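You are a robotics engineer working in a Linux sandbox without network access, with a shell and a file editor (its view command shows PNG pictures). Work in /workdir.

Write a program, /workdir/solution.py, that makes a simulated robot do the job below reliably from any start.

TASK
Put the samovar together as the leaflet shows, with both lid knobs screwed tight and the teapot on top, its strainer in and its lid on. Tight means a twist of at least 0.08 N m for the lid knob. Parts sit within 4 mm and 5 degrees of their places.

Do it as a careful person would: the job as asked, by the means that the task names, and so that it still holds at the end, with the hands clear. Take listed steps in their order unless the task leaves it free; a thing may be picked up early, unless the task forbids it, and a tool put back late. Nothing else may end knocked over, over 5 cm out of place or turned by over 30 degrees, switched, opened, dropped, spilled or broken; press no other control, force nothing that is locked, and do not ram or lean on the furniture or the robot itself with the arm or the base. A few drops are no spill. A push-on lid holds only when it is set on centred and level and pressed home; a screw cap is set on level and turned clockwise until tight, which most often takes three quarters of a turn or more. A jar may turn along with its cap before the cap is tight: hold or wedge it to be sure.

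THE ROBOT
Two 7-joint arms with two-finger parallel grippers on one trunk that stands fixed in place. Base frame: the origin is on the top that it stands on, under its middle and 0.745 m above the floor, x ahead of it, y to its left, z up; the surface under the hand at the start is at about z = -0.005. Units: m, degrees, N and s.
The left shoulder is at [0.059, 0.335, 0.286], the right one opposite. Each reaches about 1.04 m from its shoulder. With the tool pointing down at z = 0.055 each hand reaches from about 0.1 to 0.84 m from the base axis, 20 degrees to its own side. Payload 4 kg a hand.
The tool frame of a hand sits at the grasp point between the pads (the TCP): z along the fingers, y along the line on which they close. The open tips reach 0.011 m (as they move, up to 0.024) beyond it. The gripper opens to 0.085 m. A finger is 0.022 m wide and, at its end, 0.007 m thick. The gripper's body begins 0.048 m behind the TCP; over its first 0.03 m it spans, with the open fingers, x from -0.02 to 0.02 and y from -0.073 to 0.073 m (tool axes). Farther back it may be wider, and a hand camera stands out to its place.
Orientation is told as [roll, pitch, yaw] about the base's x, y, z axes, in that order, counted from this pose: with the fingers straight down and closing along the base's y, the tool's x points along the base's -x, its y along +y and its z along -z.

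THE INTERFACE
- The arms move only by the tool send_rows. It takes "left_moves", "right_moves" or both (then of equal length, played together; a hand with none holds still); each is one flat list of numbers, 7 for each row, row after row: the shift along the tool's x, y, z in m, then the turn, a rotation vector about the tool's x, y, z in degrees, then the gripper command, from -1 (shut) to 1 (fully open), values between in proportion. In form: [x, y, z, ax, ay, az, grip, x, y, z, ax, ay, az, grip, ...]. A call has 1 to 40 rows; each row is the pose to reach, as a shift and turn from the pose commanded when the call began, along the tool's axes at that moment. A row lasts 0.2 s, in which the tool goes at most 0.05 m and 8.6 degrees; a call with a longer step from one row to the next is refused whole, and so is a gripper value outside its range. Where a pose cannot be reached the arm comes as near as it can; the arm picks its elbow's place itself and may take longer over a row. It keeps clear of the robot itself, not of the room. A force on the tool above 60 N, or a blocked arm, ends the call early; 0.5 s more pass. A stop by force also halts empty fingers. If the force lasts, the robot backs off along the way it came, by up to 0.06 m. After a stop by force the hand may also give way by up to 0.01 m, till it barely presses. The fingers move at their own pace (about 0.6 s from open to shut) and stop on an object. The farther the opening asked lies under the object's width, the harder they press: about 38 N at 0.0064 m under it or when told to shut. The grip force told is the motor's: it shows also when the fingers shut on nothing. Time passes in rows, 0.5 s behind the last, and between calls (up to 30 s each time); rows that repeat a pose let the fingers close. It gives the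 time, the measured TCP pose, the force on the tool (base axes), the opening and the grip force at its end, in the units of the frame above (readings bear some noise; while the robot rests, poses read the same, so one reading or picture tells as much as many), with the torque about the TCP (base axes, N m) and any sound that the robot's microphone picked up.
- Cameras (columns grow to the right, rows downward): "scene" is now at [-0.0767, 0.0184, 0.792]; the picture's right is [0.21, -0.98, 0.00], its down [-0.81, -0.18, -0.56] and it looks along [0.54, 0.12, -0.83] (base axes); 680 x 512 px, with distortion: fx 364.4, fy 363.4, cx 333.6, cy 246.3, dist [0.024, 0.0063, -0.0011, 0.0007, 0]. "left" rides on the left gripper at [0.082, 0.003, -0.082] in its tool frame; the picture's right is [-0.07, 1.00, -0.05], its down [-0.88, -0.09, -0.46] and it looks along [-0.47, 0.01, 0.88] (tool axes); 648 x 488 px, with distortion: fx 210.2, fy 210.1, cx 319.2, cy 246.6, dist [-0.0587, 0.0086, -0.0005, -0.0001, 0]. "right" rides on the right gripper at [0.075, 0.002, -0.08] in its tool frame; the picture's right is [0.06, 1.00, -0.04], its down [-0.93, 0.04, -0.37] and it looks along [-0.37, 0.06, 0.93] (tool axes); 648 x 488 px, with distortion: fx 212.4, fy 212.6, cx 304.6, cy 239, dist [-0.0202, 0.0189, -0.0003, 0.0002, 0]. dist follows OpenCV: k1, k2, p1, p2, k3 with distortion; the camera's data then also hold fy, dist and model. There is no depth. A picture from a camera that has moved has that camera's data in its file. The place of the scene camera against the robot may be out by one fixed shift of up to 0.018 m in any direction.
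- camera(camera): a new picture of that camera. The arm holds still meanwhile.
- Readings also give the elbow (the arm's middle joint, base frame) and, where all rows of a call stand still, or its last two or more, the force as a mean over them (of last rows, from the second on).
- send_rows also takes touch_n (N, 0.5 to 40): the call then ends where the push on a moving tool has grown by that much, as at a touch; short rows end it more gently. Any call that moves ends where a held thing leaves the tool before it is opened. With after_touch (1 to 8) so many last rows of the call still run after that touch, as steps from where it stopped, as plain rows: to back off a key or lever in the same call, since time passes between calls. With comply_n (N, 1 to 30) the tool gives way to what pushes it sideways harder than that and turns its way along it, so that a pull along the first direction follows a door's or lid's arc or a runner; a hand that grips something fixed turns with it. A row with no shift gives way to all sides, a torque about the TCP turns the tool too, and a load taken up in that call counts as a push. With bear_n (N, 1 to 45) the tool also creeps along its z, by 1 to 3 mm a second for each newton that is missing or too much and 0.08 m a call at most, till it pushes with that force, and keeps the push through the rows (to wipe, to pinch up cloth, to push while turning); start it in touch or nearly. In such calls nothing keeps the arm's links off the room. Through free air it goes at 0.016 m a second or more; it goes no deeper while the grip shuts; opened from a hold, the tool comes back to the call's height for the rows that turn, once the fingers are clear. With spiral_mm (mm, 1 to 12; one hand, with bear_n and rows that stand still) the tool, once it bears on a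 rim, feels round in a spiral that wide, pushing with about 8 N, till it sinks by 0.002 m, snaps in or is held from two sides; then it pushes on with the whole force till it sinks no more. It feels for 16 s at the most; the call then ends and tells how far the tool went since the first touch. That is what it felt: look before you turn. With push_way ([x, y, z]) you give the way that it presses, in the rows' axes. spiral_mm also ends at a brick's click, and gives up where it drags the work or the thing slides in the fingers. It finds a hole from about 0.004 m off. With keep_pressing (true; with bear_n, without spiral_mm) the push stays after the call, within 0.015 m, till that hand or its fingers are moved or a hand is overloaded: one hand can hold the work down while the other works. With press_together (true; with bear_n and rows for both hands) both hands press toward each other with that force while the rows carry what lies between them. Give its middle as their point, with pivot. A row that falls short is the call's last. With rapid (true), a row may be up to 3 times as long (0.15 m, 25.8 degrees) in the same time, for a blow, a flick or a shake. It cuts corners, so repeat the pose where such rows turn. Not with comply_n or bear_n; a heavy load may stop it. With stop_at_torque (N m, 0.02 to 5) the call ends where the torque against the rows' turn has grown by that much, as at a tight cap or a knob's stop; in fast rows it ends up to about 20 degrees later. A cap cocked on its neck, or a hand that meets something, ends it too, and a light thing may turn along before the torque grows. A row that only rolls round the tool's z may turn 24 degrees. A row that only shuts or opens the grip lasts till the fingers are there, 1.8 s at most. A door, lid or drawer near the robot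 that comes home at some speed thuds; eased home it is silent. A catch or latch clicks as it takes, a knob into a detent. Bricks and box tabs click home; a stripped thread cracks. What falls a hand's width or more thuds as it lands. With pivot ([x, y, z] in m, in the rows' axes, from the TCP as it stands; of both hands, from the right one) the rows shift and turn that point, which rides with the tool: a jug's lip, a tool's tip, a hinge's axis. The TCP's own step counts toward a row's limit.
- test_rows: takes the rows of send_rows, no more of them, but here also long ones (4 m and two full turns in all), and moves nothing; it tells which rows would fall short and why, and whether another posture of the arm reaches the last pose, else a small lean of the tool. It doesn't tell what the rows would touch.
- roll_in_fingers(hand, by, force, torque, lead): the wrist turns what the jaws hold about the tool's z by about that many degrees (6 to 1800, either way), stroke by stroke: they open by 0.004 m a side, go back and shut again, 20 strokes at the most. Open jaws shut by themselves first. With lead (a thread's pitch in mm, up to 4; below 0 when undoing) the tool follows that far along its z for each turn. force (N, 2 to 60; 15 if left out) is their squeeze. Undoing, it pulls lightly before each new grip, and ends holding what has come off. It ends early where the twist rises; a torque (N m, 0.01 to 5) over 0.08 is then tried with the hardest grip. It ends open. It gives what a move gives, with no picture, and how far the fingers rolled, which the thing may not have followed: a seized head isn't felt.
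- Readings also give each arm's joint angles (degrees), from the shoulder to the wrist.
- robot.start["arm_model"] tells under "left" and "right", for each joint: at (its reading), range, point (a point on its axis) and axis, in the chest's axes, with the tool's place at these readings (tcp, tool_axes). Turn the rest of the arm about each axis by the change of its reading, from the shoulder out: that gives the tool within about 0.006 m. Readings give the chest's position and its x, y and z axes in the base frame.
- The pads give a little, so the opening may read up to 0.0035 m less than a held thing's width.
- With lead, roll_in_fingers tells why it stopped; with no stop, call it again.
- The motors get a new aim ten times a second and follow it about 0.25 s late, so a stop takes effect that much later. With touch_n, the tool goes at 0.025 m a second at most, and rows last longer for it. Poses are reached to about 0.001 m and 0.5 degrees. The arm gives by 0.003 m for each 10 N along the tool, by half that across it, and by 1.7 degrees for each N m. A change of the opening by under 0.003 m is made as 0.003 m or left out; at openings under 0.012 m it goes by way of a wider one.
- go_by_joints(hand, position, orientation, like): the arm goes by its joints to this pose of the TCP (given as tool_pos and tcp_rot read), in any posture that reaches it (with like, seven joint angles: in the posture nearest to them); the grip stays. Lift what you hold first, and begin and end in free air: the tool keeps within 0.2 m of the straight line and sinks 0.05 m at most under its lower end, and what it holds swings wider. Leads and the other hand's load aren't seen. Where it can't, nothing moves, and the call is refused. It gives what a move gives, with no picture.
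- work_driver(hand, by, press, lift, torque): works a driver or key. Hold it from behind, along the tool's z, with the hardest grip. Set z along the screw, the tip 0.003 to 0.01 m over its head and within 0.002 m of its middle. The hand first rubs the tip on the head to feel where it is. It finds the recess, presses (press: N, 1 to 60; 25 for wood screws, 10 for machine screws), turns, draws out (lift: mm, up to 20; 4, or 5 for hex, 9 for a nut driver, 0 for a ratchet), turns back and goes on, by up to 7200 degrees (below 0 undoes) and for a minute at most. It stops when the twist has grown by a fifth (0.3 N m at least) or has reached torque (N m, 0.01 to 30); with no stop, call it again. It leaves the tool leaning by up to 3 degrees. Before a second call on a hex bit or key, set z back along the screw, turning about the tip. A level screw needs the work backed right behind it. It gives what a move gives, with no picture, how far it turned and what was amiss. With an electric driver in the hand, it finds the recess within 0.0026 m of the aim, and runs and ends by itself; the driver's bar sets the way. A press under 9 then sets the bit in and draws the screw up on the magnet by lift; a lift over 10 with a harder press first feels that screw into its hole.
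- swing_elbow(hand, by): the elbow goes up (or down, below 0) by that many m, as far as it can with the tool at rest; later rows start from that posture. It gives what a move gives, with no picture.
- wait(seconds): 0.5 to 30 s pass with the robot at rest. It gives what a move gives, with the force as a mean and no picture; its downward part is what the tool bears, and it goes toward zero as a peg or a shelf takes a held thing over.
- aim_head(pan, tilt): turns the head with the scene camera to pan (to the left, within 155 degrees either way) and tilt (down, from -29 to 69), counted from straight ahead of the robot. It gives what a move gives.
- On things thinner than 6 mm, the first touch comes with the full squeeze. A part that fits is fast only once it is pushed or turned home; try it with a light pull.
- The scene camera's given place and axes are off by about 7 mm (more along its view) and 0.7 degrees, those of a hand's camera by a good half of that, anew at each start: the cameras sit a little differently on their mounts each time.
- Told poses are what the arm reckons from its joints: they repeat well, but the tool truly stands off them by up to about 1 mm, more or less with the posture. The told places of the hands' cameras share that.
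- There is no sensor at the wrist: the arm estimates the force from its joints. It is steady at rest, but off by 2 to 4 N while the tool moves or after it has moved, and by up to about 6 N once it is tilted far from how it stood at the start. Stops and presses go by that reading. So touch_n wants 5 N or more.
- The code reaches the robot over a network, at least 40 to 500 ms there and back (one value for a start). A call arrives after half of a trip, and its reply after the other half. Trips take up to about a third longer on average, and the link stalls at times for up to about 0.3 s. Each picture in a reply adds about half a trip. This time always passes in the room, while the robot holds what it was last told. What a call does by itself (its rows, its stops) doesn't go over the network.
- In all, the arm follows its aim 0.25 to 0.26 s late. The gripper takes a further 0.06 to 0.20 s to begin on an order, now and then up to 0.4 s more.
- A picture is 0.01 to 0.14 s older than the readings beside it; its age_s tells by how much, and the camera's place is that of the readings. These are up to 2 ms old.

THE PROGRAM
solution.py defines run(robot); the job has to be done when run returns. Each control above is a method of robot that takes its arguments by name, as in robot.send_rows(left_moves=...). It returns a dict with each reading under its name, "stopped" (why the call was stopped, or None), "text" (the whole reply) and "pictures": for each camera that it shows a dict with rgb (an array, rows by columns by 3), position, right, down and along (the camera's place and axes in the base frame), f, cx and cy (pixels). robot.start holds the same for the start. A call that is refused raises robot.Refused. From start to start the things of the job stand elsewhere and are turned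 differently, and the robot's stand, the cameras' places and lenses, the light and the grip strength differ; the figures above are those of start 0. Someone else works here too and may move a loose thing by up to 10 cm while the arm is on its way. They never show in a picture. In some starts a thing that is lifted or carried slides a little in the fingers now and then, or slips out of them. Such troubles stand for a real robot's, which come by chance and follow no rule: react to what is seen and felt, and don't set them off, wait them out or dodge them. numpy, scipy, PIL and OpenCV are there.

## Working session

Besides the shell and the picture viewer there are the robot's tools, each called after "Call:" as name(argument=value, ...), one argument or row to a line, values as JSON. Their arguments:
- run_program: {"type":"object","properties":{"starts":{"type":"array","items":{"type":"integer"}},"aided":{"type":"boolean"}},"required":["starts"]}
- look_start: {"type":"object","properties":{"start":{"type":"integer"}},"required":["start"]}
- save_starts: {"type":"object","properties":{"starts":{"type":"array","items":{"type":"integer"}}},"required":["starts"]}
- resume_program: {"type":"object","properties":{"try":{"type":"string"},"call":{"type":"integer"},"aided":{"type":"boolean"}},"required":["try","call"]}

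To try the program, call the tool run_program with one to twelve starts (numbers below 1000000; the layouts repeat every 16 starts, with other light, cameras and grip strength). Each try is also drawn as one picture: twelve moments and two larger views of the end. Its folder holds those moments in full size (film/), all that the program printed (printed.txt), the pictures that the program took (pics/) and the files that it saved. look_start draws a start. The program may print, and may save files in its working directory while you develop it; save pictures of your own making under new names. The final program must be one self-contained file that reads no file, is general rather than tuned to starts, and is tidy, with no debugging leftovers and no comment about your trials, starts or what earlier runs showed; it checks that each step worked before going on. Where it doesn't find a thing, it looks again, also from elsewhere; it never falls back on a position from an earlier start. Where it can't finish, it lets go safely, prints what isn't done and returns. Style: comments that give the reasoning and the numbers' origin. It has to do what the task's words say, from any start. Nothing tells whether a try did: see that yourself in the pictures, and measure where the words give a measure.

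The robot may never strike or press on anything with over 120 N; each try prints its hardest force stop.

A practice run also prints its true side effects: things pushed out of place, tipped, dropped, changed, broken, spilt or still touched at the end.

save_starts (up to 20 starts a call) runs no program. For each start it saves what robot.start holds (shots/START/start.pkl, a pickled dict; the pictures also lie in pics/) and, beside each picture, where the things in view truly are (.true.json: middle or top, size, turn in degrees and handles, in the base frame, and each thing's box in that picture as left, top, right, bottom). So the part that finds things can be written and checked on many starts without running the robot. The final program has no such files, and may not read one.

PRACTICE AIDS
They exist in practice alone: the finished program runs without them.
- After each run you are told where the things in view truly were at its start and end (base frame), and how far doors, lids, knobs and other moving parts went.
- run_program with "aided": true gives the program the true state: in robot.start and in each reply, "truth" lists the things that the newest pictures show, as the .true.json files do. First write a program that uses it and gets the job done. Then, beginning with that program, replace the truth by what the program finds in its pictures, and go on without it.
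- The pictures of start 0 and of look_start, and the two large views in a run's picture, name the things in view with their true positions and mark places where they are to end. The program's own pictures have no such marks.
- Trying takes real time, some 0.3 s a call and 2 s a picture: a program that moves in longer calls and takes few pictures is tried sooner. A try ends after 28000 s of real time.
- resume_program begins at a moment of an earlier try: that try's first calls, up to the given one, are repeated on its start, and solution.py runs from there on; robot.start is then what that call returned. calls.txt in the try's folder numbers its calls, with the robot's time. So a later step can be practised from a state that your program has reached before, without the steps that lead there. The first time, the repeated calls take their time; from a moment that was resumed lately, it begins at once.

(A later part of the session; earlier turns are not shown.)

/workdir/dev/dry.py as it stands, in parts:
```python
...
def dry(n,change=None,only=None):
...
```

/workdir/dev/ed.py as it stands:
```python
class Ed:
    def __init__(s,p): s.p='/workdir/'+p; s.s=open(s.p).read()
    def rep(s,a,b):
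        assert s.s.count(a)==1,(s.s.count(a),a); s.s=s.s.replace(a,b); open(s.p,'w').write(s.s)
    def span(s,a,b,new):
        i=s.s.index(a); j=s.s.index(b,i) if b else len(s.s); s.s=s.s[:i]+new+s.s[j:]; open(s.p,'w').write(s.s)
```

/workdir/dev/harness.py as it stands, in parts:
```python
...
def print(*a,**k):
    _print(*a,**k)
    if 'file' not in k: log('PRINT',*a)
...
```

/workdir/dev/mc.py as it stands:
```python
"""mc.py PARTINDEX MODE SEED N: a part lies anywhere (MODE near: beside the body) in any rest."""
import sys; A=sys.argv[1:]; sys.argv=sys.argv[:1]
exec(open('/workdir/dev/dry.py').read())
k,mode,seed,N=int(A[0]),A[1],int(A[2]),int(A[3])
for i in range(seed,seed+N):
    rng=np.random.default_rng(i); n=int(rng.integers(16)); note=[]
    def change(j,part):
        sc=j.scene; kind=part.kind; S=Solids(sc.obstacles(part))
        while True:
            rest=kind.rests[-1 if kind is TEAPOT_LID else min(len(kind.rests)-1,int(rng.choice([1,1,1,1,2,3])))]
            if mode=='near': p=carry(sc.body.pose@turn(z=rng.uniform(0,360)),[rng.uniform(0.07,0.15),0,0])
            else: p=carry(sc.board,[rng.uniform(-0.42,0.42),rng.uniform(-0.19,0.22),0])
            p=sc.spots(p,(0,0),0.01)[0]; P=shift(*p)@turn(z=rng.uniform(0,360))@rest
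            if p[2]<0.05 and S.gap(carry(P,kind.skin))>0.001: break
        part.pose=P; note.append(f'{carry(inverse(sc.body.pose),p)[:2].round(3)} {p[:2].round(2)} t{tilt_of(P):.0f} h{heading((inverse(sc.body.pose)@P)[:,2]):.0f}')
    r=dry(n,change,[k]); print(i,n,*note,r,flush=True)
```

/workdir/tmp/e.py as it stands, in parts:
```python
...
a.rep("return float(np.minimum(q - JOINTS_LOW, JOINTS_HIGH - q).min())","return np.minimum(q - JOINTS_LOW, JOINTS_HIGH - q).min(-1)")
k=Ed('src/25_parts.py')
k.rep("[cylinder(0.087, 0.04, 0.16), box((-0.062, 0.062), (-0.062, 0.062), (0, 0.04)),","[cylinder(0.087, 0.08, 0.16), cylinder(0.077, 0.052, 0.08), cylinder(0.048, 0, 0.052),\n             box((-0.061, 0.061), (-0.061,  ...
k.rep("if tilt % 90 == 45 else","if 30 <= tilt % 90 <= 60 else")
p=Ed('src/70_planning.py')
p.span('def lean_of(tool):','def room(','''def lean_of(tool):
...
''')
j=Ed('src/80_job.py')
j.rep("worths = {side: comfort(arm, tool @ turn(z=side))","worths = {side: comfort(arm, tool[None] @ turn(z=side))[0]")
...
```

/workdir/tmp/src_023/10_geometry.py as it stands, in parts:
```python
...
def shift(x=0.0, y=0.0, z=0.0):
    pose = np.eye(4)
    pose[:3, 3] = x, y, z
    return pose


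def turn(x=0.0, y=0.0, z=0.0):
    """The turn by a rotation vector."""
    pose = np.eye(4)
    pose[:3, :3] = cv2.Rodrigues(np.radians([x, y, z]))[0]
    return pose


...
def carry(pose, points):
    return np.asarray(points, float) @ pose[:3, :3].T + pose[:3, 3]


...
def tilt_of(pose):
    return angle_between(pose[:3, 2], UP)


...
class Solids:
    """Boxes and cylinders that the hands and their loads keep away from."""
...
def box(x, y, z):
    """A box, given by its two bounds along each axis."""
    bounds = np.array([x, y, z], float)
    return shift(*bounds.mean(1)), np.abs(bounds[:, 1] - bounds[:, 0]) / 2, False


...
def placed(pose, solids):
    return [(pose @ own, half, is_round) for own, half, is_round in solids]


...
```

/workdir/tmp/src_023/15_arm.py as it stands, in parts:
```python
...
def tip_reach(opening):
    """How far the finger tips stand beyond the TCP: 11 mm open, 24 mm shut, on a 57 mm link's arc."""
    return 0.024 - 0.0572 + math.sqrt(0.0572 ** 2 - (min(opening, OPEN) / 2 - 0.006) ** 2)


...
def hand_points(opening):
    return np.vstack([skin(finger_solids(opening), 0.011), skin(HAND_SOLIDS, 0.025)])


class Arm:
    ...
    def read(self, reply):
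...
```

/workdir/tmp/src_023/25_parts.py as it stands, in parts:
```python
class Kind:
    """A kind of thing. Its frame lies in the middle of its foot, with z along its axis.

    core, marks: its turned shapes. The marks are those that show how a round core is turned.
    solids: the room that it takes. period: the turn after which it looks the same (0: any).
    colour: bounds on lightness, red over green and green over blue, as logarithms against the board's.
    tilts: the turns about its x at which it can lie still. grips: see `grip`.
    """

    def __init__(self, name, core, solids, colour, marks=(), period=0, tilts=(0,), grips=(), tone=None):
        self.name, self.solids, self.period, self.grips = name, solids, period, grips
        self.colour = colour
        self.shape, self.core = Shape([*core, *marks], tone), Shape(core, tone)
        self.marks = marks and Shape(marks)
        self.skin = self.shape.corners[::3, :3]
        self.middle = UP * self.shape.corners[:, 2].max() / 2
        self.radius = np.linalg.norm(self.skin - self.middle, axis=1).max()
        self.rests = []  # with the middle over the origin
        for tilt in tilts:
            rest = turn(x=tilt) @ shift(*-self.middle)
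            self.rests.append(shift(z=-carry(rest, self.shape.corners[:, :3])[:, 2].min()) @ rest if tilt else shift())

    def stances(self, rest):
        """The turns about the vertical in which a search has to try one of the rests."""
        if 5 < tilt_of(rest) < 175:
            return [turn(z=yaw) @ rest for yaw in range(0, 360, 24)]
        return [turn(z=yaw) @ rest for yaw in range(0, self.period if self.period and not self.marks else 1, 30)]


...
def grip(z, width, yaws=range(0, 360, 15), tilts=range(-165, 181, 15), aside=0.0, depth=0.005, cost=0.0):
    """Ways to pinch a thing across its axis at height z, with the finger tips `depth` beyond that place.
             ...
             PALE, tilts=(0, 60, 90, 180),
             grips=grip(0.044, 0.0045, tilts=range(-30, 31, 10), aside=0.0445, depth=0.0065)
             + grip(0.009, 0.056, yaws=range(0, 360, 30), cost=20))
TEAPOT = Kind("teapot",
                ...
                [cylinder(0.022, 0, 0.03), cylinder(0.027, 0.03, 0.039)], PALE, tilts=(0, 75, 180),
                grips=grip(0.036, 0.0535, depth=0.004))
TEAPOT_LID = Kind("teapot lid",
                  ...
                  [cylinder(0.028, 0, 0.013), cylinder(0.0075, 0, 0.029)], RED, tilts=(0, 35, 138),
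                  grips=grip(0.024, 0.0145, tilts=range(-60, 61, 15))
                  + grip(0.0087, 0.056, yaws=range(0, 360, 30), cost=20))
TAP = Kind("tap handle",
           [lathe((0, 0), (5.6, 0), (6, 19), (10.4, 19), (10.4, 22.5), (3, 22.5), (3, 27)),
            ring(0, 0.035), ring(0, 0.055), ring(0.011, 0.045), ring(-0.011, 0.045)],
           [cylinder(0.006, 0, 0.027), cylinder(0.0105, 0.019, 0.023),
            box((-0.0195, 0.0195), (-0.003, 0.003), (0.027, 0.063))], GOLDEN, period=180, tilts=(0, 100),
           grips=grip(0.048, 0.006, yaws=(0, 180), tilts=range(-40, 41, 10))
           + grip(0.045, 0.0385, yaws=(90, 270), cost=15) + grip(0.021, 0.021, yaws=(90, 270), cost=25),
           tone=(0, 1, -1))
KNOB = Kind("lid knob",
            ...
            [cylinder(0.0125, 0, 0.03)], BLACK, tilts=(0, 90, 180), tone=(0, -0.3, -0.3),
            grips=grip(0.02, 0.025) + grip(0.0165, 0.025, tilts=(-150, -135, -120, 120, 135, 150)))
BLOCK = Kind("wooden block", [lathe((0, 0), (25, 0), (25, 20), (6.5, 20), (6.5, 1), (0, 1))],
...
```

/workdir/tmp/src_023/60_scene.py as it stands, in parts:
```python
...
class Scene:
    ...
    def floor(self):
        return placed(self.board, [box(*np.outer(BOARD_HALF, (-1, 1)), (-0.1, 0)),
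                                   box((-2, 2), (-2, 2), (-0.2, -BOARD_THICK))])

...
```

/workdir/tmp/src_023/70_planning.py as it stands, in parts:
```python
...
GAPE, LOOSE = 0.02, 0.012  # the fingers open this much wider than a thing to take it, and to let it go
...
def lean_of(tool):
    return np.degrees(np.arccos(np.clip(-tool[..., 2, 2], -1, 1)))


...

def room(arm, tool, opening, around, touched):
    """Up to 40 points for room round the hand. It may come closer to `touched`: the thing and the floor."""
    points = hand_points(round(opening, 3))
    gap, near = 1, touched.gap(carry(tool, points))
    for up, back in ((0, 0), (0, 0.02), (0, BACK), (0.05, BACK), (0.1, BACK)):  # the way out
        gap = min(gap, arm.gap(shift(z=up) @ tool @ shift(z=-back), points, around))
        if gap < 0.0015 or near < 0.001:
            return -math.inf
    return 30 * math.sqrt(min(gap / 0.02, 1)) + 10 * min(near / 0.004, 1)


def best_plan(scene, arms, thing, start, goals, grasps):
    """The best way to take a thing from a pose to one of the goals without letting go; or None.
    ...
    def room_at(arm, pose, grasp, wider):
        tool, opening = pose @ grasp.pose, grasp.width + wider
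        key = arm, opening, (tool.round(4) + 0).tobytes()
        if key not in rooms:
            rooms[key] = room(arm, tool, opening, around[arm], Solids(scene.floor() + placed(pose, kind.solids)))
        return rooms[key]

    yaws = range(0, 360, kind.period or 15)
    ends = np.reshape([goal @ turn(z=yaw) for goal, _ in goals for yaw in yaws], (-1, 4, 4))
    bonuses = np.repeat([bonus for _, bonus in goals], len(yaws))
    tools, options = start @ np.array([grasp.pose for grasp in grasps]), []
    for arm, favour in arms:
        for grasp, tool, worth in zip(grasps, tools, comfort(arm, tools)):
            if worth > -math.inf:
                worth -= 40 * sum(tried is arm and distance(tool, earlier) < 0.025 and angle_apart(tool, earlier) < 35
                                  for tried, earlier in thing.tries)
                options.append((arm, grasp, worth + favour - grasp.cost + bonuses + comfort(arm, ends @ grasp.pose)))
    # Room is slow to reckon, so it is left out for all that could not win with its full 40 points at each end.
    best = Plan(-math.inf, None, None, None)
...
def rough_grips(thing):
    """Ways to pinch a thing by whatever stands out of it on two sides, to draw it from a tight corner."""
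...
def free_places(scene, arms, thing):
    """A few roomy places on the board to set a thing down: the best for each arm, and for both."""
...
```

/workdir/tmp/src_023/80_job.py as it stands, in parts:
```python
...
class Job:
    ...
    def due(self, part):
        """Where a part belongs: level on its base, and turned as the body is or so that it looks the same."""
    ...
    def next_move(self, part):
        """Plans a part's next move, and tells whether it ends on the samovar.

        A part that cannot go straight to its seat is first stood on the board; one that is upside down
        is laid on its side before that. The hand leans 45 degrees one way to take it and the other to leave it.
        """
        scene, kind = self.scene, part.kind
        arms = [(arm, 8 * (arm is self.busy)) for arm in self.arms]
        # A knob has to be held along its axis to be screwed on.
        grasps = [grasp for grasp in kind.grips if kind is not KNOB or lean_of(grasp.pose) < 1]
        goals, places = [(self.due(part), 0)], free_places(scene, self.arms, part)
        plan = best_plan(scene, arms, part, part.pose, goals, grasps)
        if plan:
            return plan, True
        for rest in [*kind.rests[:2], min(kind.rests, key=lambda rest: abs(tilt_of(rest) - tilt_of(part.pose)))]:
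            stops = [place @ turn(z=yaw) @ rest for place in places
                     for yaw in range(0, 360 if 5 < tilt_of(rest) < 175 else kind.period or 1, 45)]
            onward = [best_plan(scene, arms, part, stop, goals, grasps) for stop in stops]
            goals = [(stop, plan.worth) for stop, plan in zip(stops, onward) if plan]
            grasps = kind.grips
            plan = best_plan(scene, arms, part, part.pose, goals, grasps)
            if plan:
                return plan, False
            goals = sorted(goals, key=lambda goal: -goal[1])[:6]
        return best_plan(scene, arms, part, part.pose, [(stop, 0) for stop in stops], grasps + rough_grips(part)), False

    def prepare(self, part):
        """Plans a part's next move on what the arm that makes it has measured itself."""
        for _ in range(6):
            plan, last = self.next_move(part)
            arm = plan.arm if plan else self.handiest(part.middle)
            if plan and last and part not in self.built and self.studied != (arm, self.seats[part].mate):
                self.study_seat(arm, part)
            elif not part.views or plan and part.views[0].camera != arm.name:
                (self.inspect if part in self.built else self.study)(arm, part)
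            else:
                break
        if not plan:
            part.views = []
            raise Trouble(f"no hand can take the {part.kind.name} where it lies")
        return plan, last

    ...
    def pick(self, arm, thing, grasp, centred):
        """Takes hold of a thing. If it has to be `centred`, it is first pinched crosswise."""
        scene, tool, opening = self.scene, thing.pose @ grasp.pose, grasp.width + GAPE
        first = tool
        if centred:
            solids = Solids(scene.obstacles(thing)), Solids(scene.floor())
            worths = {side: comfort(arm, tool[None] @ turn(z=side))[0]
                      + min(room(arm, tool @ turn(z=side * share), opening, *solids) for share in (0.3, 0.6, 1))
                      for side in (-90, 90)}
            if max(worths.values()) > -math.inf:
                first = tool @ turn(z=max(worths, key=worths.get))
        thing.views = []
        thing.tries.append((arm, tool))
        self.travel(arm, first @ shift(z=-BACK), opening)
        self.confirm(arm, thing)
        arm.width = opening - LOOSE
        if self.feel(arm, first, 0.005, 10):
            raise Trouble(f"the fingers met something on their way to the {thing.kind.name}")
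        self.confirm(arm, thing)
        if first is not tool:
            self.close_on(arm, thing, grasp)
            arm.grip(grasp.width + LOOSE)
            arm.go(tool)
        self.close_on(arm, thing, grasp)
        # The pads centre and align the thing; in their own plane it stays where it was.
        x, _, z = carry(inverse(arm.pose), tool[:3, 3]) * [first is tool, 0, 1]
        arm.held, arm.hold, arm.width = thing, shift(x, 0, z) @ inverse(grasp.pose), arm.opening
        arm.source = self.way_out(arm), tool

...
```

```bash
cd /workdir; grep -n "advance strainer" runs/023_start232/log.txt | head -1; awk '/advance strainer/{f=1} f' runs/023_start232/log.txt | grep -v "level \|REF\|still_there" | cut -c1-200 | head -70
```

```text
181: 396  825.7 == advance strainer
 396  825.7 == advance strainer
 401  840.7 study_seat left strainer ->  base err[-0.5  0.2 -0.9] tilt 0.0/0 yaw 0.4 
 407  850.6 study left strainer ->  err[-1.3  0.2 -1.3] tilt 0.1/0 like 0.71 
 407  850.6 prepare strainer -> plan(92 left grasp(w0.0535 tilt 15) to [0.516 0.11  0.238] tilt 0) True  
 413  860.4 close_on left strainer grasp(w0.0535 tilt 15) ->  0.054 q[-1 73 -1 28  0 64  5] F[ 0.3  0.  -0.8] 
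 416  864.5 ! send_rows stopped in row 9 (left hand): the held thing left the tool; the commanded pose is now the measured one thud 
 416  864.5 advance strainer TROUBLE the left arm stopped: stopped in row 9 (left hand): the held thing left the tool; the commanded pose is now the measured one like -1.00
 416  864.5 PRINT Trouble: the left arm stopped: stopped in row 9 (left hand): the held thing left the tool; the commanded pose is now the measured one.
 417  865.5 note_fall strainer  ->  at [0.706  0.1586 0.2488] 
 417  865.5 recover  ->   
 417  865.5 == advance tap handle
 421  870.9 pin_askew tap handle True err[-1.5  0.8 -0.7] tilt 1.2/0 yaw -0.3 like 0.75
 421  870.9 inspect left tap handle ->  tap:0.7/0.4 lid:0.6/-0.9 lid:0.3/-0.0 lid:0.1/-0.0 cro:0.4/0.0 tea:1.4/-0.9 
 421  870.9 == advance lid knob
 425  876.8 pin_askew lid knob True err[-0.1  0.4 -1.1] tilt 0.8/0 like 0.74
 425  876.8 inspect left lid knob ->  tap:0.8/-1.6 lid:0.3/-0.9 lid:0.4/-0.0 lid:0.5/0.0 cro:1.7/0.0 tea:0.4/-0.3 
 425  876.8 == advance lid knob
 429  885.8 pin_askew lid knob True err[ 0.5  0.  -0.1] tilt 13.3/0 like 0.58
 429  885.8 inspect left lid knob ->  tap:1.4/0.2 lid:0.6/-0.9 lid:0.3/-0.0 lid:0.2/0.0 cro:0.1/-0.0 tea:1.9/-0.1 
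 429  885.8 == advance teapot
 433  892.2 pin_askew teapot True err[-0.6  0.2 -1. ] tilt 0.4/0 yaw 0.2 like 0.57
 433  892.2 inspect left teapot ->  tap:1.0/0.8 lid:0.1/-0.9 lid:0.5/-0.0 lid:0.2/0.0 cro:1.6/-0.0 tea:2.9/-0.4 
 433  892.2 == advance strainer
 447  913.2 seek strainer ->  err[-7.5  6.5 -0.3] tilt 0.5/180 like 0.17 
 453  923.4 study left strainer ->  err[-1.5  0.2 -1.3] tilt 180.0/180 like 0.71 
 453  923.4 prepare strainer -> plan(112 left grasp(w0.0535 tilt 180) to [0.711 0.269 0.038] tilt 180) False  [8s]
 459  939.9 close_on left strainer grasp(w0.0535 tilt 180) ->  0.0536 q[-26  69   7  41  -6  71 -37] F[-0.7 -0.5  2.7] 
 464  946.7 check_hold left ->  err[-0.6 -0.2 -1.1] tilt 179.7/180 like 0.76 moved [ 0.3 -0.1 -0.2] [-0.  -0.1  0. ] 
 467  950.7 lower left  0.0080 -> 0.0001 off [-0.3  0.4] q[-6 63  3 55 -3 62 -3] F[-0.9  0.   1.3] 
 469  954.3 == advance strainer
 475  966.9 study left strainer ->  err[-0.5  0.  -1. ] tilt 179.8/180 like 0.71 
 475  966.9 prepare strainer -> plan(119 left grasp(w0.0535 tilt 180) to [0.711 0.269 0.038] tilt 180) False  [12s]
 481  982.7 close_on left strainer grasp(w0.0535 tilt 180) ->  0.0536 q[-6 63  3 55 -3 62 -4] F[ 0.8 -0.4  1.5] 
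 486  986.3 check_hold left ->  err[-0.5  0.6 -0.6] tilt 179.8/180 like 0.77 moved [-0.1 -0.2 -0.3] [-0.  -0.1  0. ] 
 489  990.3 lower left  0.0080 -> 0.0005 off [ 0.  -0.4] q[-7 63  4 55 -4 62 -3] F[-1.  -0.6 -0.5] 
 491  993.4 == advance strainer
 497 1005.3 study left strainer ->  err[-0.8  0.1 -1.1] tilt 179.8/180 like 0.71 
 497 1005.3 prepare strainer -> plan(118 left grasp(w0.0535 tilt 180) to [0.711 0.269 0.038] tilt 180) False  [12s]
 503 1020.2 close_on left strainer grasp(w0.0535 tilt 180) ->  0.054 q[-3 63 -6 55  6 62 37] F[ 1.1 -2.3  2.7] 
 508 1025.3 check_hold left ->  err[-1.5  0.4 -1.7] tilt 179.7/179 like 0.73 moved [ 0.3 -0.4 -0.2] [-0.1 -0.2  0. ] 
 511 1029.3 lower left  0.0080 -> 0.0000 off [-0.9  0.1] q[-6 63  3 55 -3 62 -4] F[-2.1 -0.7  2.8] 
 513 1032.2 == advance strainer
 519 1044.2 study left strainer ->  err[-0.7  0.2 -0.8] tilt 179.9/180 like 0.73 
 519 1044.2 prepare strainer -> plan(119 left grasp(w0.0535 tilt 180) to [0.711 0.269 0.038] tilt 180) False  [12s]
 525 1061.7 close_on left strainer grasp(w0.0535 tilt 180) ->  0.0536 q[-10  63  13  55 -13  63 -44] F[1.  0.5 0.8] 
 528 1065.2 ! send_rows stopped in row 6 (left hand): the held thing left the tool; the commanded pose is now the measured one thud 
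 528 1065.2 advance strainer TROUBLE the left arm stopped: stopped in row 6 (left hand): the held thing left the tool; the commanded pose is now the measured one like -1.00
 528 1065.2 PRINT Trouble: the left arm stopped: stopped in row 6 (left hand): the held thing left the tool; the commanded pose is now the measured one.
 529 1066.2 note_fall strainer  ->  at [0.711  0.2689 0.1429] 
 529 1066.2 recover  ->   
 529 1066.2 == advance strainer
 540 1080.7 seek strainer ->  err[-2.  -0.4 -0.7] tilt 179.9/180 like 0.20 [4s]
 546 1098.4 study left strainer ->  err[-1.2 -0.  -0.8] tilt 179.8/180 like 0.68 
 546 1098.4 prepare strainer -> plan(116 left grasp(w0.0535 tilt 180) to [0.711 0.269 0.038] tilt 180) False  [12s]
 552 1112.7 close_on left strainer grasp(w0.0535 tilt 180) ->  0.0544 q[  0  64 -14  54  14  63  75] F[-1.4 -0.7  2.2] 
 557 1118.7 check_hold left ->  err[-0.6 -0.  -0.4] tilt 179.8/179 like 0.75 moved [-0.  -0.2 -0.1] [-0.1  0.   0. ] 
 560 1122.6 lower left  0.0080 -> 0.0003 off [ 0.2 -0.2] q[-6 63  3 54 -3 62 -4] F[-0.3 -0.7  2.5] 
 562 1125.5 == advance strainer
 568 1137.5 study left strainer ->  err[-0.9  0.2 -0.8] tilt 179.9/180 like 0.71 
 568 1137.5 prepare strainer -> plan(114 left grasp(w0.0535 tilt 180) to [0.711 0.269 0.038] tilt 180) False  [12s]
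 575 1156.5 close_on left strainer grasp(w0.0535 tilt 180) ->  0.054 q[-14  64  22  55 -22  64 -85] F[-0.3 -1.   1.5] 
 580 1163.2 check_hold left ->  err[-0.7  0.5 -1.4] tilt 179.9/180 like 0.78 moved [ 0.2  0.  -0.1] [ 0. -0. -0.] 
 583 1167.1 lower left  0.0080 -> 0.0005 off [ 0.4 -0.2] q[-8 63  6 54 -6 62 -2] F[-0.8 -0.5  1.8] 
 585 1170.0 == advance strainer
 591 1182.5 study left strainer ->  err[-1.2  0.3 -0.9] tilt 179.8/180 like 0.70 
 591 1182.5 prepare strainer -> plan(109 left grasp(w0.0535 tilt 180) to [0.711 0.269 0.038] tilt 180) False  [13s]
 598 1200.7 close_on left strainer grasp(w0.0535 tilt 180) ->  0.0536 q[  1  64 -16  54  17  63 121] F[-0.5 -1.7  2.4] 
 603 1208.0 check_hold left ->  err[-0.4  0.6 -1.1] tilt 179.8/179 like 0.76 moved [-0.3 -0.4 -0.3] [-0.1  0.1  0. ] 
 606 1212.1 lower left  0.0080 -> 0.0003 off [ 0.4 -0.1] q[ -9  64  10  54 -10  63   0] F[ 0.1 -0.1  3.3] 
 608 1215.0 == advance strainer
```

```bash
cd /workdir && export OMP_NUM_THREADS=1 OPENBLAS_NUM_THREADS=1; cat dev/slides.py; python3 dev/slides.py runs/023_* 2>&1 | cut -c1-200 | head -40; for s in 226 230 239; do echo "== $s"; grep -B3 -A9 "! send_rows.*left the tool" runs/023_start$s/log.txt | grep -v "level \|REF\|still_there\|PRINT\|TROUBLE the" | cut -c1-170; done
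```

```text
"""True movement of held things in the fingers."""
exec(open('/workdir/dev/lab.py').read())
import re
def carries(d):
    L=open(d+'/log.txt').read().splitlines(); out=[]; c=None
    for l in L:
        m=re.match(r'\s*(\d+)\s+[\d.]+ close_on (\w+) (.*) grasp\(w([\d.]+) tilt (\d+)',l)
        if m: c=(int(m[1]),m[2],m[3],int(m[5]))
        m=re.match(r'\s*(\d+)\s+[\d.]+ check_hold',l)
        if m and c: out.append((*c,int(m[1])))
    return out
if __name__=='__main__':
  for d in sys.argv[1:]:
    R={n:r for n,name,kw,r in replies(d) if 'left_tool_pos' in r}
    for n0,arm,name,tilt,n1 in carries(d):
        row=[];p0=None
        for n in range(n0,n1+3):
            if n not in R: continue
            T=tool_of(R[n],arm); ts=[t for t in R[n].get('truth') or [] if t['name']==NAMES.get(name,name)]
            if not ts: continue
            t=min(ts,key=lambda t:math.dist(t['centre'],T[:3,3])); p=carry(inverse(T),t['centre'])
            if p0 is None: p0=p
            else: row.append((n-n1,(p-p0)*1000,t['tilt']))
        if row and max(np.abs(r[1]).max() for r in row)>1.7: print(d[5:],name,tilt,' '.join(f'{k}:{p.round().astype(int)}t{t}' for k,p,t in row))
023_start225 lid knob 45 -4:[ 0 -1  0]t90 -3:[-2 -2  0]t31 -2:[-2 -1  0]t0 -1:[-2 -1  0]t0 1:[-2 -2  0]t0 2:[-2 -2  0]t0
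023_start225 teapot lid 15 -2:[0 1 0]t0 -1:[ 1  2 -1]t0 1:[ 0  2 -1]t0 2:[1 2 0]t0
023_start226 lid knob 45 -5:[-1  1  0]t90 -4:[-1  2  0]t8 -3:[-1  1  0]t1 -2:[-1  1  0]t1 -1:[-1  1  0]t0 1:[-1  2  0]t0 2:[-1  1  0]t0
023_start226 lid knob 45 -5:[-1  0  0]t90 -4:[-1  0  1]t28 -3:[-1  1  1]t1 -2:[-1  0  0]t1 -1:[-1  0  0]t0 1:[-2  1  1]t0 2:[-2  1  1]t0
023_start226 teapot lid 15 -3:[-1  0  0]t26 -2:[-1  0  5]t11 -1:[-1  0  6]t2 1:[-1  0  5]t2 2:[-1  0  5]t2
023_start230 lid knob 60 -5:[ 0  0 -1]t90 -4:[0 1 0]t12 -3:[0 1 0]t0 -2:[0 2 0]t0 -1:[1 1 0]t1 1:[ 1  2 -1]t1 2:[ 0  2 -1]t1
023_start230 lid knob 45 -4:[ 0  0 -1]t90 -3:[ 0 -1  0]t33 -2:[ 1 -1  0]t1 -1:[ 1 -2 -1]t1 1:[ 1 -2 -1]t1 2:[ 1 -1 -1]t1
023_start230 crown 0 -2:[0 0 0]t0 -1:[1 0 0]t0 1:[1 0 4]t0 2:[0 0 4]t0
023_start230 teapot 0 -3:[1 0 0]t0 -2:[ 1 -2  0]t0 -1:[ 1 -1  1]t0 1:[ 2 -2  1]t0 2:[ 1 -2  0]t0
023_start231 lid knob 60 -4:[0 0 0]t90 -3:[-1  0  2]t0 -2:[-1  1  1]t0 -1:[0 1 1]t1 1:[0 0 1]t1 2:[0 0 1]t1
023_start232 lid 10 -2:[ 0 -1  1]t0 -1:[2 0 2]t1 1:[2 0 2]t1 2:[3 0 3]t1
023_start232 lid knob 60 -4:[0 0 0]t90 -3:[ 0 -1  0]t0 -2:[ 1 -1  0]t0 -1:[ 0 -1  0]t0 1:[ 1 -2  0]t0 2:[ 1 -1  0]t0
023_start232 lid knob 0 -2:[-1  1  0]t0 -1:[-2  0  0]t1 1:[-1  0  0]t0 2:[-2  1  0]t0
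023_start232 lid knob 90 -4:[ 0 -1 -1]t90 -3:[ 2 -1  0]t90 -2:[ 2 -2 -1]t90 -1:[ 2 -2 -1]t90 1:[ 2 -2  0]t90 2:[ 1 -2  0]t90
023_start232 lid knob 45 -5:[ 0 -1  0]t90 -4:[ 2 -2  0]t37 -3:[ 1 -2 -1]t0 -2:[ 1 -3  0]t0 -1:[ 0 -2 -1]t0 1:[ 1 -2  0]t0 2:[ 0 -3 -1]t0
023_start232 strainer 180 -3:[ 1  0 -1]t180 -2:[1 2 0]t179 -1:[ 1  1 -1]t179 1:[ 1  2 -1]t179 2:[1 1 0]t179
023_start232 strainer 180 -3:[0 0 1]t180 -2:[ 1 -1  0]t180 -1:[ 1 -1  0]t180 1:[ 2 -1  0]t180 2:[ 2 -1  0]t180
023_start232 strainer 180 -3:[-1  0  0]t180 -2:[ 1  1 -1]t179 -1:[1 1 0]t179 1:[2 1 0]t179 2:[2 1 0]t180
023_start232 strainer 180 -3:[ 0  0 -1]t180 -2:[ 1 -1  0]t180 -1:[ 2 -1  0]t180 1:[ 2 -1  0]t180 2:[ 1 -1  0]t180
023_start235 lid knob 135 -5:[ 0 -1  0]t180 -4:[-1  1  0]t91 -3:[-2  0  0]t90 -2:[-1  1  0]t90 -1:[-1  0  0]t90 1:[-1  1  0]t90 2:[-1  1  0]t90
023_start236 lid knob 45 -4:[1 0 1]t90 -3:[-1  1  0]t0 -2:[-1  1  0]t0 -1:[-2  0  0]t0 1:[-1  0 -1]t0 2:[-2  1  0]t0
023_start239 lid 0 -2:[0 0 0]t0 -1:[4 1 2]t1 1:[3 1 2]t0 2:[3 0 2]t0
== 226
 126  254.6 close_on left lid knob grasp(w0.025 tilt 45) ->  0.025 q[-20  60  -1  82 -70  44 -55] F[1.3 2.  1.3] 
 129  261.3 ! send_rows stopped in row 21 (left hand): the held thing left the tool; the commanded pose is now the measured one thud 
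 130  262.3 note_fall lid knob  ->  at [ 0.5753 -0.1162  0.1197] 
 130  262.3 recover  ->   
 130  262.3 == advance lid knob
 140  279.3 seek lid knob ->  err[-0.2 -1.7 -0.4] tilt 90.0/90 like -0.00 
 146  288.9 study left lid knob ->  err[ 0.2 -1.4 -0.3] tilt 90.0/90 like 0.81 
 146  288.9 prepare lid knob -> plan(183 left grasp(w0.025 tilt 45) to [ 0.582 -0.105 -0.001] tilt 0) False  
== 230
 328  750.6 close_on right teapot grasp(w0.0555 tilt 0) ->  0.0551 q[ 55  38  20 102 -18  43 -62] F[-1.9 -2.2  0.3] 
 330  753.2 ! send_rows stopped in row 4 (right hand): the held thing left the tool; the commanded pose is now the measured one  
 331  754.4 note_fall teapot  ->  at [0.2289 0.0913 0.0457] 
 331  754.4 recover  ->   
 331  754.4 == advance teapot
 338  762.9 seek teapot ->  err[-1.1 -1.7  1.9] tilt 0.3/0 yaw 0.1 like 0.57 
== 239
 105  230.0 close_on left lid knob grasp(w0.025 tilt 45) ->  0.0248 q[-12  68  11  58 -50  84 -44] F[ 1.9 -0.2  2.4] 
 108  234.8 ! send_rows stopped in row 13 (left hand): the held thing left the tool; the commanded pose is now the measured one thud 
 109  235.8 note_fall lid knob  ->  at [0.5649 0.0269 0.1189] 
 109  235.8 recover  ->   
 109  235.8 == advance lid knob
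 120  251.3 seek lid knob ->  err[ 0.6  0.4 -0.7] tilt 90.1/90 like 0.13 
 128  272.5 study right lid knob ->  err[ 0.6  0.3 -0.1] tilt 90.0/90 like 0.78 
 128  272.5 prepare lid knob -> plan(318 right grasp(w0.025 tilt 90) to [ 0.615 -0.207  0.019] tilt 90) False  [9s]
--
 389  768.3 close_on right teapot grasp(w0.0555 tilt 8) ->  0.0562 q[ 81  30 -14 114  24  39  72] F[ 1.5  2.  -1.2] 
 392  771.6 ! send_rows stopped in row 4 (right hand): the held thing left the tool; the commanded pose is now the measured one  
 393  772.6 note_fall teapot  ->  at [0.2533 0.0654 0.1478] 
 393  772.6 recover  ->   
 393  772.6 == advance tap handle
```

```bash
cd /workdir && export OMP_NUM_THREADS=1 OPENBLAS_NUM_THREADS=1 && python3 - <<'EOF'
import sys; sys.path.insert(0,'dev')
from ed import Ed
e=Ed('src/25_parts.py')
e.rep('''    tilts: the turns about its x at which it can lie still. grips: see `grip`.
''','''    tilts: the turns about its x at which it can lie still.
    grips: the grasps that are firm enough to set it on. spare_grips: others that do to turn it over.
''')
e.rep('''tilts=(0,), grips=(), tone=None):
        self.name, self.solids, self.period, self.grips = name, solids, period, grips
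        self.colour = colour
''','''tilts=(0,), grips=(), spare_grips=(), tone=None):
        self.name, self.solids, self.colour, self.period = name, solids, colour, period
        self.grips, self.all_grips = grips, [*grips, *spare_grips]
''')
e.rep('''aside=0.0445, depth=0.0065)
             + grip(0.009, 0.056, yaws=range(0, 360, 30), cost=20))''','''aside=0.0445, depth=0.0065),
             spare_grips=grip(0.0455, 0.0045, tilts=(-60, -45, -30, 30, 45, 60), aside=0.0445, cost=10)
             + grip(0.006, 0.056, tilts=range(105, 256, 15), cost=20))''')
e.rep("grips=grip(0.044, 0.0045, tilts=range(-30, 31, 10),","grips=grip(0.044, 0.0045, tilts=(-10, 0, 10),")
e.rep("grips=grip(0.036, 0.0535, depth=0.004))",'''grips=grip(0.036, 0.0535, tilts=range(-30, 31, 15), depth=0.004),
                spare_grips=grip(0.034, 0.0535, tilts=(-90, -75, -60, -45, 45, 60, 75, 90))
                + grip(0.008, 0.0415, tilts=range(105, 256, 15), cost=10))''')
e.rep('''grips=grip(0.024, 0.0145, tilts=range(-60, 61, 15))
                  + grip(0.0087, 0.056, yaws=range(0, 360, 30), cost=20))''','''grips=grip(0.024, 0.0145, tilts=range(-60, 61, 15)), spare_grips=grip(0.0087, 0.056, cost=20))''')
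e.rep('''            box((-0.0195, 0.0195), (-0.003, 0.003), (0.027, 0.063))], GOLDEN, period=180, tilts=(0, 100),
           grips=grip(0.048, 0.006, yaws=(0, 180), tilts=range(-40, 41, 10))
           + grip(0.045, 0.0385, yaws=(90, 270), cost=15) + grip(0.021, 0.021, yaws=(90, 270), cost=25),
           tone=(0, 1, -1))''','''            box((-0.0082, 0.0082), (-0.003, 0.003), (0.027, 0.063)),
            box((-0.0195, 0.0195), (-0.003, 0.003), (0.037, 0.053))],
           GOLDEN, period=180, tilts=(0, 100), tone=(0, 1, -1),
           grips=grip(0.048, 0.006, yaws=(0, 180), tilts=range(-40, 41, 10)),
           spare_grips=grip(0.021, 0.021, yaws=(90, 270), tilts=range(-130, 131, 5), cost=20))''')
e.rep("grips=grip(0.02, 0.025) + grip(0.0165,","grips=grip(0.02, 0.025, tilts=(0,)),\n            spare_grips=grip(0.02, 0.025, tilts=range(15, 360, 15))\n            + grip(0.0165,")
e=Ed('src/70_planning.py')
e.rep('''def room(arm, tool, opening, around, touched):
    """Up to 40 points for room round the hand. It may come closer to `touched`: the thing and the floor."""
    points = hand_points(round(opening, 3))
    gap, near = 1, touched.gap(carry(tool, points))
''','''def room(arm, tool, width, wider, around, touched):
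    """Up to 40 points for room round the hand. It may come closer to `touched`: the thing and the floor."""
    points = hand_points(round(width + wider, 3))
    shutting = shift(z=max(tip_reach(width) - tip_reach(width + wider), 0))  # the tips advance as they shut
    gap, near = 1, touched.gap(carry(tool @ shutting, points))
''')
e.rep('''        tool, opening = pose @ grasp.pose, grasp.width + wider
        key = arm, opening, (tool.round(4) + 0).tobytes()
        if key not in rooms:
            rooms[key] = room(arm, tool, opening, around[arm], Solids(scene.floor() + placed(pose, kind.solids)))
''','''        tool = pose @ grasp.pose
        key = arm, grasp.width + wider, (tool.round(4) + 0).tobytes()
        if key not in rooms:
            touched = Solids(scene.floor() + placed(pose, kind.solids))
            rooms[key] = room(arm, tool, grasp.width, wider, around[arm], touched)
''')
e=Ed('src/80_job.py')
e.rep("min(room(arm, tool @ turn(z=side * share), opening, *solids) for share in (0.3, 0.6, 1))","min(room(arm, tool @ turn(z=side * k), grasp.width, GAPE, *solids) for k in (0.3, 0.6, 1))")
e.span("        # A knob has to be held along its axis","    def prepare",'''        goals, grasps = [(self.due(part), 0)], kind.grips
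        plan = best_plan(scene, arms, part, part.pose, goals, grasps)
        if plan:
            return plan, True
        places, known = free_places(scene, self.arms, part), []
        for rest in kind.rests:
            stops = [place @ turn(z=yaw) @ rest for place in places
                     for yaw in range(0, 360 if 5 < tilt_of(rest) < 175 else kind.period or 1, 45)]
            onward = [best_plan(scene, arms, part, stop, goals, grasps) for stop in stops]
            stops = [(stop, plan.worth - 150) for stop, plan in zip(stops, onward) if plan]  # no move is worth more
            plan = best_plan(scene, arms, part, part.pose, stops, kind.all_grips)
            if plan:
                return plan, False
            known += sorted(stops, key=lambda stop: -stop[1])[:6]
            goals, grasps = known, kind.all_grips
        return best_plan(scene, arms, part, part.pose, known, rough_grips(part)), False

''')
e=Ed('src/70_planning.py')
e.rep("tools, options = start @ np.array([grasp.pose for grasp in grasps]), []","tools, options = start @ np.reshape([grasp.pose for grasp in grasps], (-1, 4, 4)), []")
EOF
(timeout 550 python3 dev/mc.py 0 far 0 8 > tmp/mc0.txt 2>&1 &) ; timeout 270 python3 dev/mc.py 4 far 0 8 > tmp/mc4.txt 2>&1;  timeout 270 python3 dev/mc.py 6 far 0 8 > tmp/mc6.txt 2>&1; cat tmp/mc0.txt tmp/mc4.txt tmp/mc6.txt | cut -c1-220
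```

```text
0 13 [0.346 0.001] [0.14 0.21] t100 h34 28s cpu4 <no hand can take the tap handle where it lies>
1 7 [ 0.377 -0.189] [0.15 0.32] t100 h77 27s cpu5 <no hand can take the tap handle where it lies>
2 13 [-0.171  0.084] [ 0.47 -0.2 ] t100 h164 24s cpu3 <no hand can take the tap handle where it lies>
3 12 [ 0.196 -0.203] [0.39 0.26] t100 h-86 88s cpu3 tape:l45/55w tape:l0/0
4 11 [0.007 0.152] [ 0.29 -0.15] t100 h161 27s cpu4 <no hand can take the tap handle where it lies>
5 10 [-0.099 -0.082] [ 0.51 -0.09] t100 h147 25s cpu4 <no hand can take the tap handle where it lies>
6 7 [-0.133 -0.098] [0.65 0.18] t100 h-130 22s cpu4 <no hand can take the tap handle where it lies>
7 15 [ 0.314 -0.245] [0.31 0.31] t100 h66 20s cpu4 <no hand can take the tap handle where it lies>
0 13 [-0.194 -0.233] [0.7  0.02] t60 h137 59s cpu1 cron:r50/10
1 7 [ 0.041 -0.238] [0.49 0.34] t60 h6 96s cpu3 cron:r30/30w cron:r0/0
2 13 [-0.171  0.084] [ 0.47 -0.2 ] t60 h165 64s cpu1 cron:r60/0
3 12 [-0.222  0.079] [ 0.5  -0.23] t60 h-17 94s cpu3 cron:l15/45w cron:l0/0
4 11 [0.007 0.152] [ 0.29 -0.15] t180 h126 132s cpu16 cron:l30/150w cron:r45/45w cron:r0/0
5 10 [-0.37  -0.023] [ 0.68 -0.31] t60 h-131 86s cpu3 cron:r0/60w cron:r0/0
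6 7 [-0.133 -0.098] [0.65 0.18] t60 h-130 90s cpu3 cron:l15/45w cron:l0/0
7 15 [ 0.314 -0.245] [0.31 0.31] t60 h66 86s cpu3 cron:r30/30w cron:r0/0
0 13 [-0.194 -0.233] [0.7  0.02] t75 h137 61s cpu2 strr:r45/30
1 7 [ 0.377 -0.189] [0.15 0.32] t75 h76 93s cpu32 strr:r30/64w strr:r45/30
2 13 [-0.171  0.084] [ 0.47 -0.2 ] t75 h165 64s cpu2 strr:r46/30
3 12 [-0.222  0.079] [ 0.5  -0.23] t75 h-17 93s cpu15 strr:r0/75 strr:r45/30
4 11 [0.007 0.152] [ 0.29 -0.15] t180 h126 131s cpu25 strr:l0/180w strr:l60/120w strr:r45/30
5 10 [ 0.258 -0.037] [0.21 0.11] t180 h138 97s cpu11 strr:l45/135w strr:r45/30
6 7 [-0.133 -0.098] [0.65 0.18] t75 h-130 89s cpu6 strr:l15/60 strr:l0/0
7 15 [0.333 0.071] [0.09 0.09] t75 h-148 58s cpu2 strr:r46/30
```

```bash
cd /workdir && export OMP_NUM_THREADS=1 OPENBLAS_NUM_THREADS=1 && cat > tmp/t1.py <<'EOF'
import sys; sys.argv=sys.argv[:1]
exec(open('/workdir/dev/dry.py').read())
P=TAP.rests[1]; print(P, carry(P,[[0,0,0],[0,0,.021],[0,0,.063]]))
T=Solids([box((-1,1),(-1,1),(-1,0))]+placed(P,TAP.solids))
for g in TAP.all_grips:
    t=P@g.pose
    if lean_of(t)<62 and abs(t[2,1])<.4 and t[0,1]>0:
        print(round(lean_of(g.pose)),round(lean_of(t)),round(g.cost),'%.1f'%(1000*T.gap(carry(t@shift(z=tip_reach(g.width)-tip_reach(g.width+.02)),hand_points(round(g.width+.02,3))))),end=' | ')
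EOF
python3 tmp/t1.py
```

```text
[[ 1.      0.      0.      0.    ]
 [ 0.     -0.1736 -0.9848  0.0311]
 [ 0.      0.9848 -0.1736  0.0141]
 [ 0.      0.      0.      1.    ]] [[ 0.      0.0311  0.0141]
 [ 0.      0.0104  0.0105]
 [ 0.     -0.0309  0.0032]]
130 30 20 0.6 | 130 30 22 2.6 | 130 30 22 -1.4 | 125 25 20 1.3 | 125 25 22 2.0 | 125 25 22 -0.4 | 120 20 20 2.0 | 120 20 22 1.1 | 120 20 22 0.6 | 115 15 20 2.8 | 110 10 20 3.6 | 105 5 20 4.2 | 100 0 20 4.4 | 95 5 20 4.5 | 90 10 20 3.6 | 85 15 20 2.8 | 80 20 20 2.0 | 75 25 20 1.3 | 70 30 20 0.6 | 65 35 20 0.1 | 60 40 20 -0.4 | 60 40 22 -3.0 | 60 40 22 2.1 | 55 45 20 -0.9 | 55 45 22 -3.7 | 55 45 22 2.0 | 50 50 20 -1.2 | 50 50 22 -4.2 | 50 50 22 1.9 | 45 55 20 -1.4 | 45 55 22 -4.7 | 45 55 22 1.9 | 40 60 20 -1.6 | 40 60 22 -5.0 | 40 60 22 1.4 | 
```

```bash
cd /workdir && export OMP_NUM_THREADS=1 OPENBLAS_NUM_THREADS=1 && python3 - <<'EOF'
import sys; sys.path.insert(0,'dev')
from ed import Ed
e=Ed('src/80_job.py')
e.rep("key=lambda stop: -stop[1])[:6]","key=lambda stop: -stop[1])[:24 if kind.period else 6]")
EOF
(timeout 550 python3 dev/mc.py 2 near 0 24 > tmp/mc2.txt 2>&1 &) ; timeout 270 python3 dev/mc.py 0 far 0 10 > tmp/mc0.txt 2>&1;  timeout 280 python3 dev/mc.py 7 far 0 6 > tmp/mc7.txt 2>&1; cat tmp/mc0.txt tmp/mc7.txt tmp/mc2.txt | cut -c1-220
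```

```text
0 13 [0.346 0.001] [0.14 0.21] t100 h34 28s cpu4 <no hand can take the tap handle where it lies>
1 7 [ 0.377 -0.189] [0.15 0.32] t100 h77 27s cpu5 <no hand can take the tap handle where it lies>
2 13 [-0.171  0.084] [ 0.47 -0.2 ] t100 h164 24s cpu4 <no hand can take the tap handle where it lies>
3 12 [ 0.196 -0.203] [0.39 0.26] t100 h-86 88s cpu3 tape:l45/55w tape:l0/0
4 11 [0.007 0.152] [ 0.29 -0.15] t100 h161 27s cpu4 <no hand can take the tap handle where it lies>
5 10 [-0.099 -0.082] [ 0.51 -0.09] t100 h147 25s cpu4 <no hand can take the tap handle where it lies>
6 7 [-0.133 -0.098] [0.65 0.18] t100 h-130 22s cpu4 <no hand can take the tap handle where it lies>
7 15 [ 0.314 -0.245] [0.31 0.31] t100 h66 20s cpu4 <no hand can take the tap handle where it lies>
8 11 [ 0.408 -0.115] [0.18 0.32] t100 h56 26s cpu4 <no hand can take the tap handle where it lies>
9 6 [0.347 0.104] [0.07 0.11] t100 h104 26s cpu4 <no hand can take the tap handle where it lies>
0 13 [-0.194 -0.233] [0.7  0.02] t138 h137 154s cpu41 tead:r18/120w tead:l48/90w tead:r35/0
1 7 [ 0.377 -0.189] [0.15 0.32] t138 h77 26s cpu28 <no hand can take the teapot lid where it lies>
2 13 [-0.171  0.084] [ 0.47 -0.2 ] t138 h164 131s cpu31 tead:r3/135w tead:l48/90w tead:r35/0
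3 12 [-0.222  0.079] [ 0.5  -0.23] t138 h-17 158s cpu40 tead:r3/135w tead:l48/90w tead:r35/0
4 11 [0.007 0.152] [ 0.29 -0.15] t138 h161 28s cpu19 <no hand can take the teapot lid where it lies>
5 10 [ 0.258 -0.037] [0.21 0.11] t138 h-127 130s cpu40 tead:r3/135w tead:l48/90w tead:r35/0
0 13 [ 0.101 -0.062] [0.36 0.09] t90 h34 202s cpu19 lidb:r20/93w lidb:r30/60 lidb:r0/0
1 7 [ 0.078 -0.025] [0.43 0.13] t90 h77 20s cpu19 <no hand can take the lid knob where it lies>
2 13 [-0.041  0.129] [ 0.34 -0.15] t90 h164 211s cpu18 lidb:l10/88w lidb:l45/45 lidb:l0/0
3 12 [0.011 0.134] [ 0.29 -0.11] t90 h-17 214s cpu19 lidb:l30/76w lidb:l45/45 lidb:l0/0
4 11 [-0.148 -0.011] [ 0.52 -0.13] t180 h126 23s cpu15 <no hand can take the lid knob where it lies>
5 10 [ 0.04  -0.104] [0.42 0.02] t180 h138 25s cpu16 <no hand can take the lid knob where it lies>
6 7 [-0.055  0.083] [0.55 0.01] t90 h-130 289s cpu68 lidb:l40/124w lidb:r45/45 lidb:r0/0
7 15 [ 0.105 -0.079] [0.36 0.05] t90 h-148 200s cpu19 lidb:r20/93w lidb:r45/45 lidb:r0/0
8 11 [ 0.095 -0.008] [0.34 0.03] t90 h56 27s cpu14 <no hand can take the lid knob where it lies>
9 6 [-0.027  0.115] [ 0.34 -0.15] t180 h112 26s cpu14 <no hand can take the lid knob where it lies>
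10 12 [0.036 0.132] [ 0.28 -0.09] t180 h142 27s cpu18 <no hand can take the lid knob where it lies>
```

```bash
cd /workdir && export OMP_NUM_THREADS=1 OPENBLAS_NUM_THREADS=1 && pkill -f dev/mc.py; sed -n '/def next_move/,/def prepare/p' src/80_job.py; cat > tmp/t2.py <<'EOF'
import sys; A0=sys.argv[1:]
src=open('/workdir/dev/mc.py').read().replace("k,mode,seed,N=","""
_bp=best_plan
def best_plan(sc,arms,th,start,goals,grasps):
    r=_bp(sc,arms,th,start,goals,grasps); print('%s%.0f/%d/%d:%s'%('\\n*'*(start is th.pose),tilt_of(start),len(goals),len(grasps),r and round(r.worth)),end=' '); return r
k,mode,seed,N=""")
exec(src)
EOF
python3 tmp/t2.py 0 far 2 1 | cut -c1-900; python3 tmp/t2.py 2 near 2 1 | cut -c1-900
```

```text
    def next_move(self, part):
        """Plans a part's next move, and tells whether it ends on the samovar.

        A part that cannot go straight to its seat is first stood on the board; one that is upside down
        is laid on its side before that. The hand leans 45 degrees one way to take it and the other to leave it.
        """
        scene, kind = self.scene, part.kind
        arms = [(arm, 8 * (arm is self.busy)) for arm in self.arms]
        goals, grasps = [(self.due(part), 0)], kind.grips
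        plan = best_plan(scene, arms, part, part.pose, goals, grasps)
        if plan:
            return plan, True
        places, known = free_places(scene, self.arms, part), []
        for rest in kind.rests:
            stops = [place @ turn(z=yaw) @ rest for place in places
                     for yaw in range(0, 360 if 5 < tilt_of(rest) < 175 else kind.period or 1, 45)]
            onward = [best_plan(scene, arms, part, stop, goals, grasps) for stop in stops]
            stops = [(stop, plan.worth - 150) for stop, plan in zip(stops, onward) if plan]  # no move is worth more
            plan = best_plan(scene, arms, part, part.pose, stops, kind.all_grips)
            if plan:
                return plan, False
            known += sorted(stops, key=lambda stop: -stop[1])[:24 if kind.period else 6]
            goals, grasps = known, kind.all_grips
        return best_plan(scene, arms, part, part.pose, known, rough_grips(part)), False

    def prepare(self, part):

*100/1/34:None 0/1/34:None 0/1/34:None 0/1/34:None 0/1/34:None 0/1/34:None 0/1/34:None 0/1/34:None 0/1/34:None 0/1/34:None 0/1/34:None 0/1/34:None 0/1/34:None 
*100/0/220:None 100/0/220:None 100/0/220:None 100/0/220:None 100/0/220:None 100/0/220:None 100/0/220:None 100/0/220:None 100/0/220:None 100/0/220:None 100/0/220:None 100/0/220:None 100/0/220:None 100/0/220:None 100/0/220:None 100/0/220:None 100/0/220:None 100/0/220:None 100/0/220:None 100/0/220:None 100/0/220:None 100/0/220:None 100/0/220:None 100/0/220:None 100/0/220:None 
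*100/0/220:None 
*100/0/464:None 
*100/1/34:None 0/1/34:None 0/1/34:None 0/1/34:None 0/1/34:None 0/1/34:None 0/1/34:None 0/1/34:None 0/1/34:None 0/1/34:None 0/1/34:None 0/1/34:None 0/1/34:None 
*100/0/220:None 100/0/220:None 100/0/220:None 100/0/220:None 100/0/220:None 100/0/220:None 100/0/220:None 100/0/220:None 100/0/220:None 100/0/220:None 100/0/220:None 100/0/220:None 100/0/220:None 100/0/220:None 100/0/220:None 100/0/220:None 100/0/220:None 100/0/220:None 100/0/220:None 100/0/220:None 100/0/220:None 100/0/220:None 100/0/220:None 100/0/220:None 100/0/220:None 
*100/0/220:None 
*100/0/464:None 2 13 [-0.171  0.084] [ 0.47 -0.2 ] t100 h164 24s cpu4 <no hand can take the tap handle where it lies>

*90/1/24:None 0/1/24:116 0/1/24:116 0/1/24:114 0/1/24:114 
*90/4/1584:None 90/4/1584:33 90/4/1584:25 90/4/1584:None 90/4/1584:35 90/4/1584:24 90/4/1584:None 90/4/1584:None 90/4/1584:None 90/4/1584:37 90/4/1584:34 90/4/1584:None 90/4/1584:20 90/4/1584:38 90/4/1584:None 90/4/1584:None 90/4/1584:None 90/4/1584:37 90/4/1584:None 90/4/1584:None 90/4/1584:None 90/4/1584:41 90/4/1584:36 90/4/1584:40 90/4/1584:37 90/4/1584:35 90/4/1584:35 90/4/1584:None 90/4/1584:None 90/4/1584:39 90/4/1584:None 90/4/1584:28 90/4/1584:20 
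*90/18/1584:None 180/10/1584:None 180/10/1584:None 180/10/1584:None 180/10/1584:None 
*90/0/1584:None 
*90/10/580:-57 
*90/1/24:None 0/1/24:124 0/1/24:124 0/1/24:114 0/1/24:114 
*90/4/1584:None 90/4/1584:43 90/4/1584:33 90/4/1584:None 90/4/1584:46 90/4/1584:39 90/4/1584:None 90/4/1584:None 90/4/1584:None 90/4/1584:45 90/4/1584:42 90/4/1584:None 90/4/1584:30 90/4/1584:53 90/4/1584:None 90/4/1584:None 90/4/1584:None 90/4/1584:45 90/4/1584:None 90/4/1584:None 90/4/1584:None 90/4/1584:57 90/4/1584:44 90/4/1584:56 90/4/1584:45 90/4/1584:43 90/4/1584:43 90/4/1584:None 90/4/1584:None 90/4/1584:55 90/4/1584:None 90/4/1584:38 90/4/1584:28 
*90/18/1584:None 180/10/1584:None 180/10/1584:None 180/10/1584:None 180/10/1584:None 
*90/0/1584:None 
*90/10/580:-35 
*90/1/24:None 0/1/24:124 0/1/24:114 0/1/24:124 0/1/24:114 
*90/4/1584:53 
*90/1/24:None 0/1/24:124 0/1/24:114 0/1/24:124 0/1/24:114 
*90/4/1584:53 
*0/1/24:124 
*0/1/24:124 
*0/1/24:124 2 13 [-0.041  0.129] [ 0.34 -0.15] t90 h164 211s cpu20 lidb:l10/88w lidb:l45/45 lidb:l0/0
```

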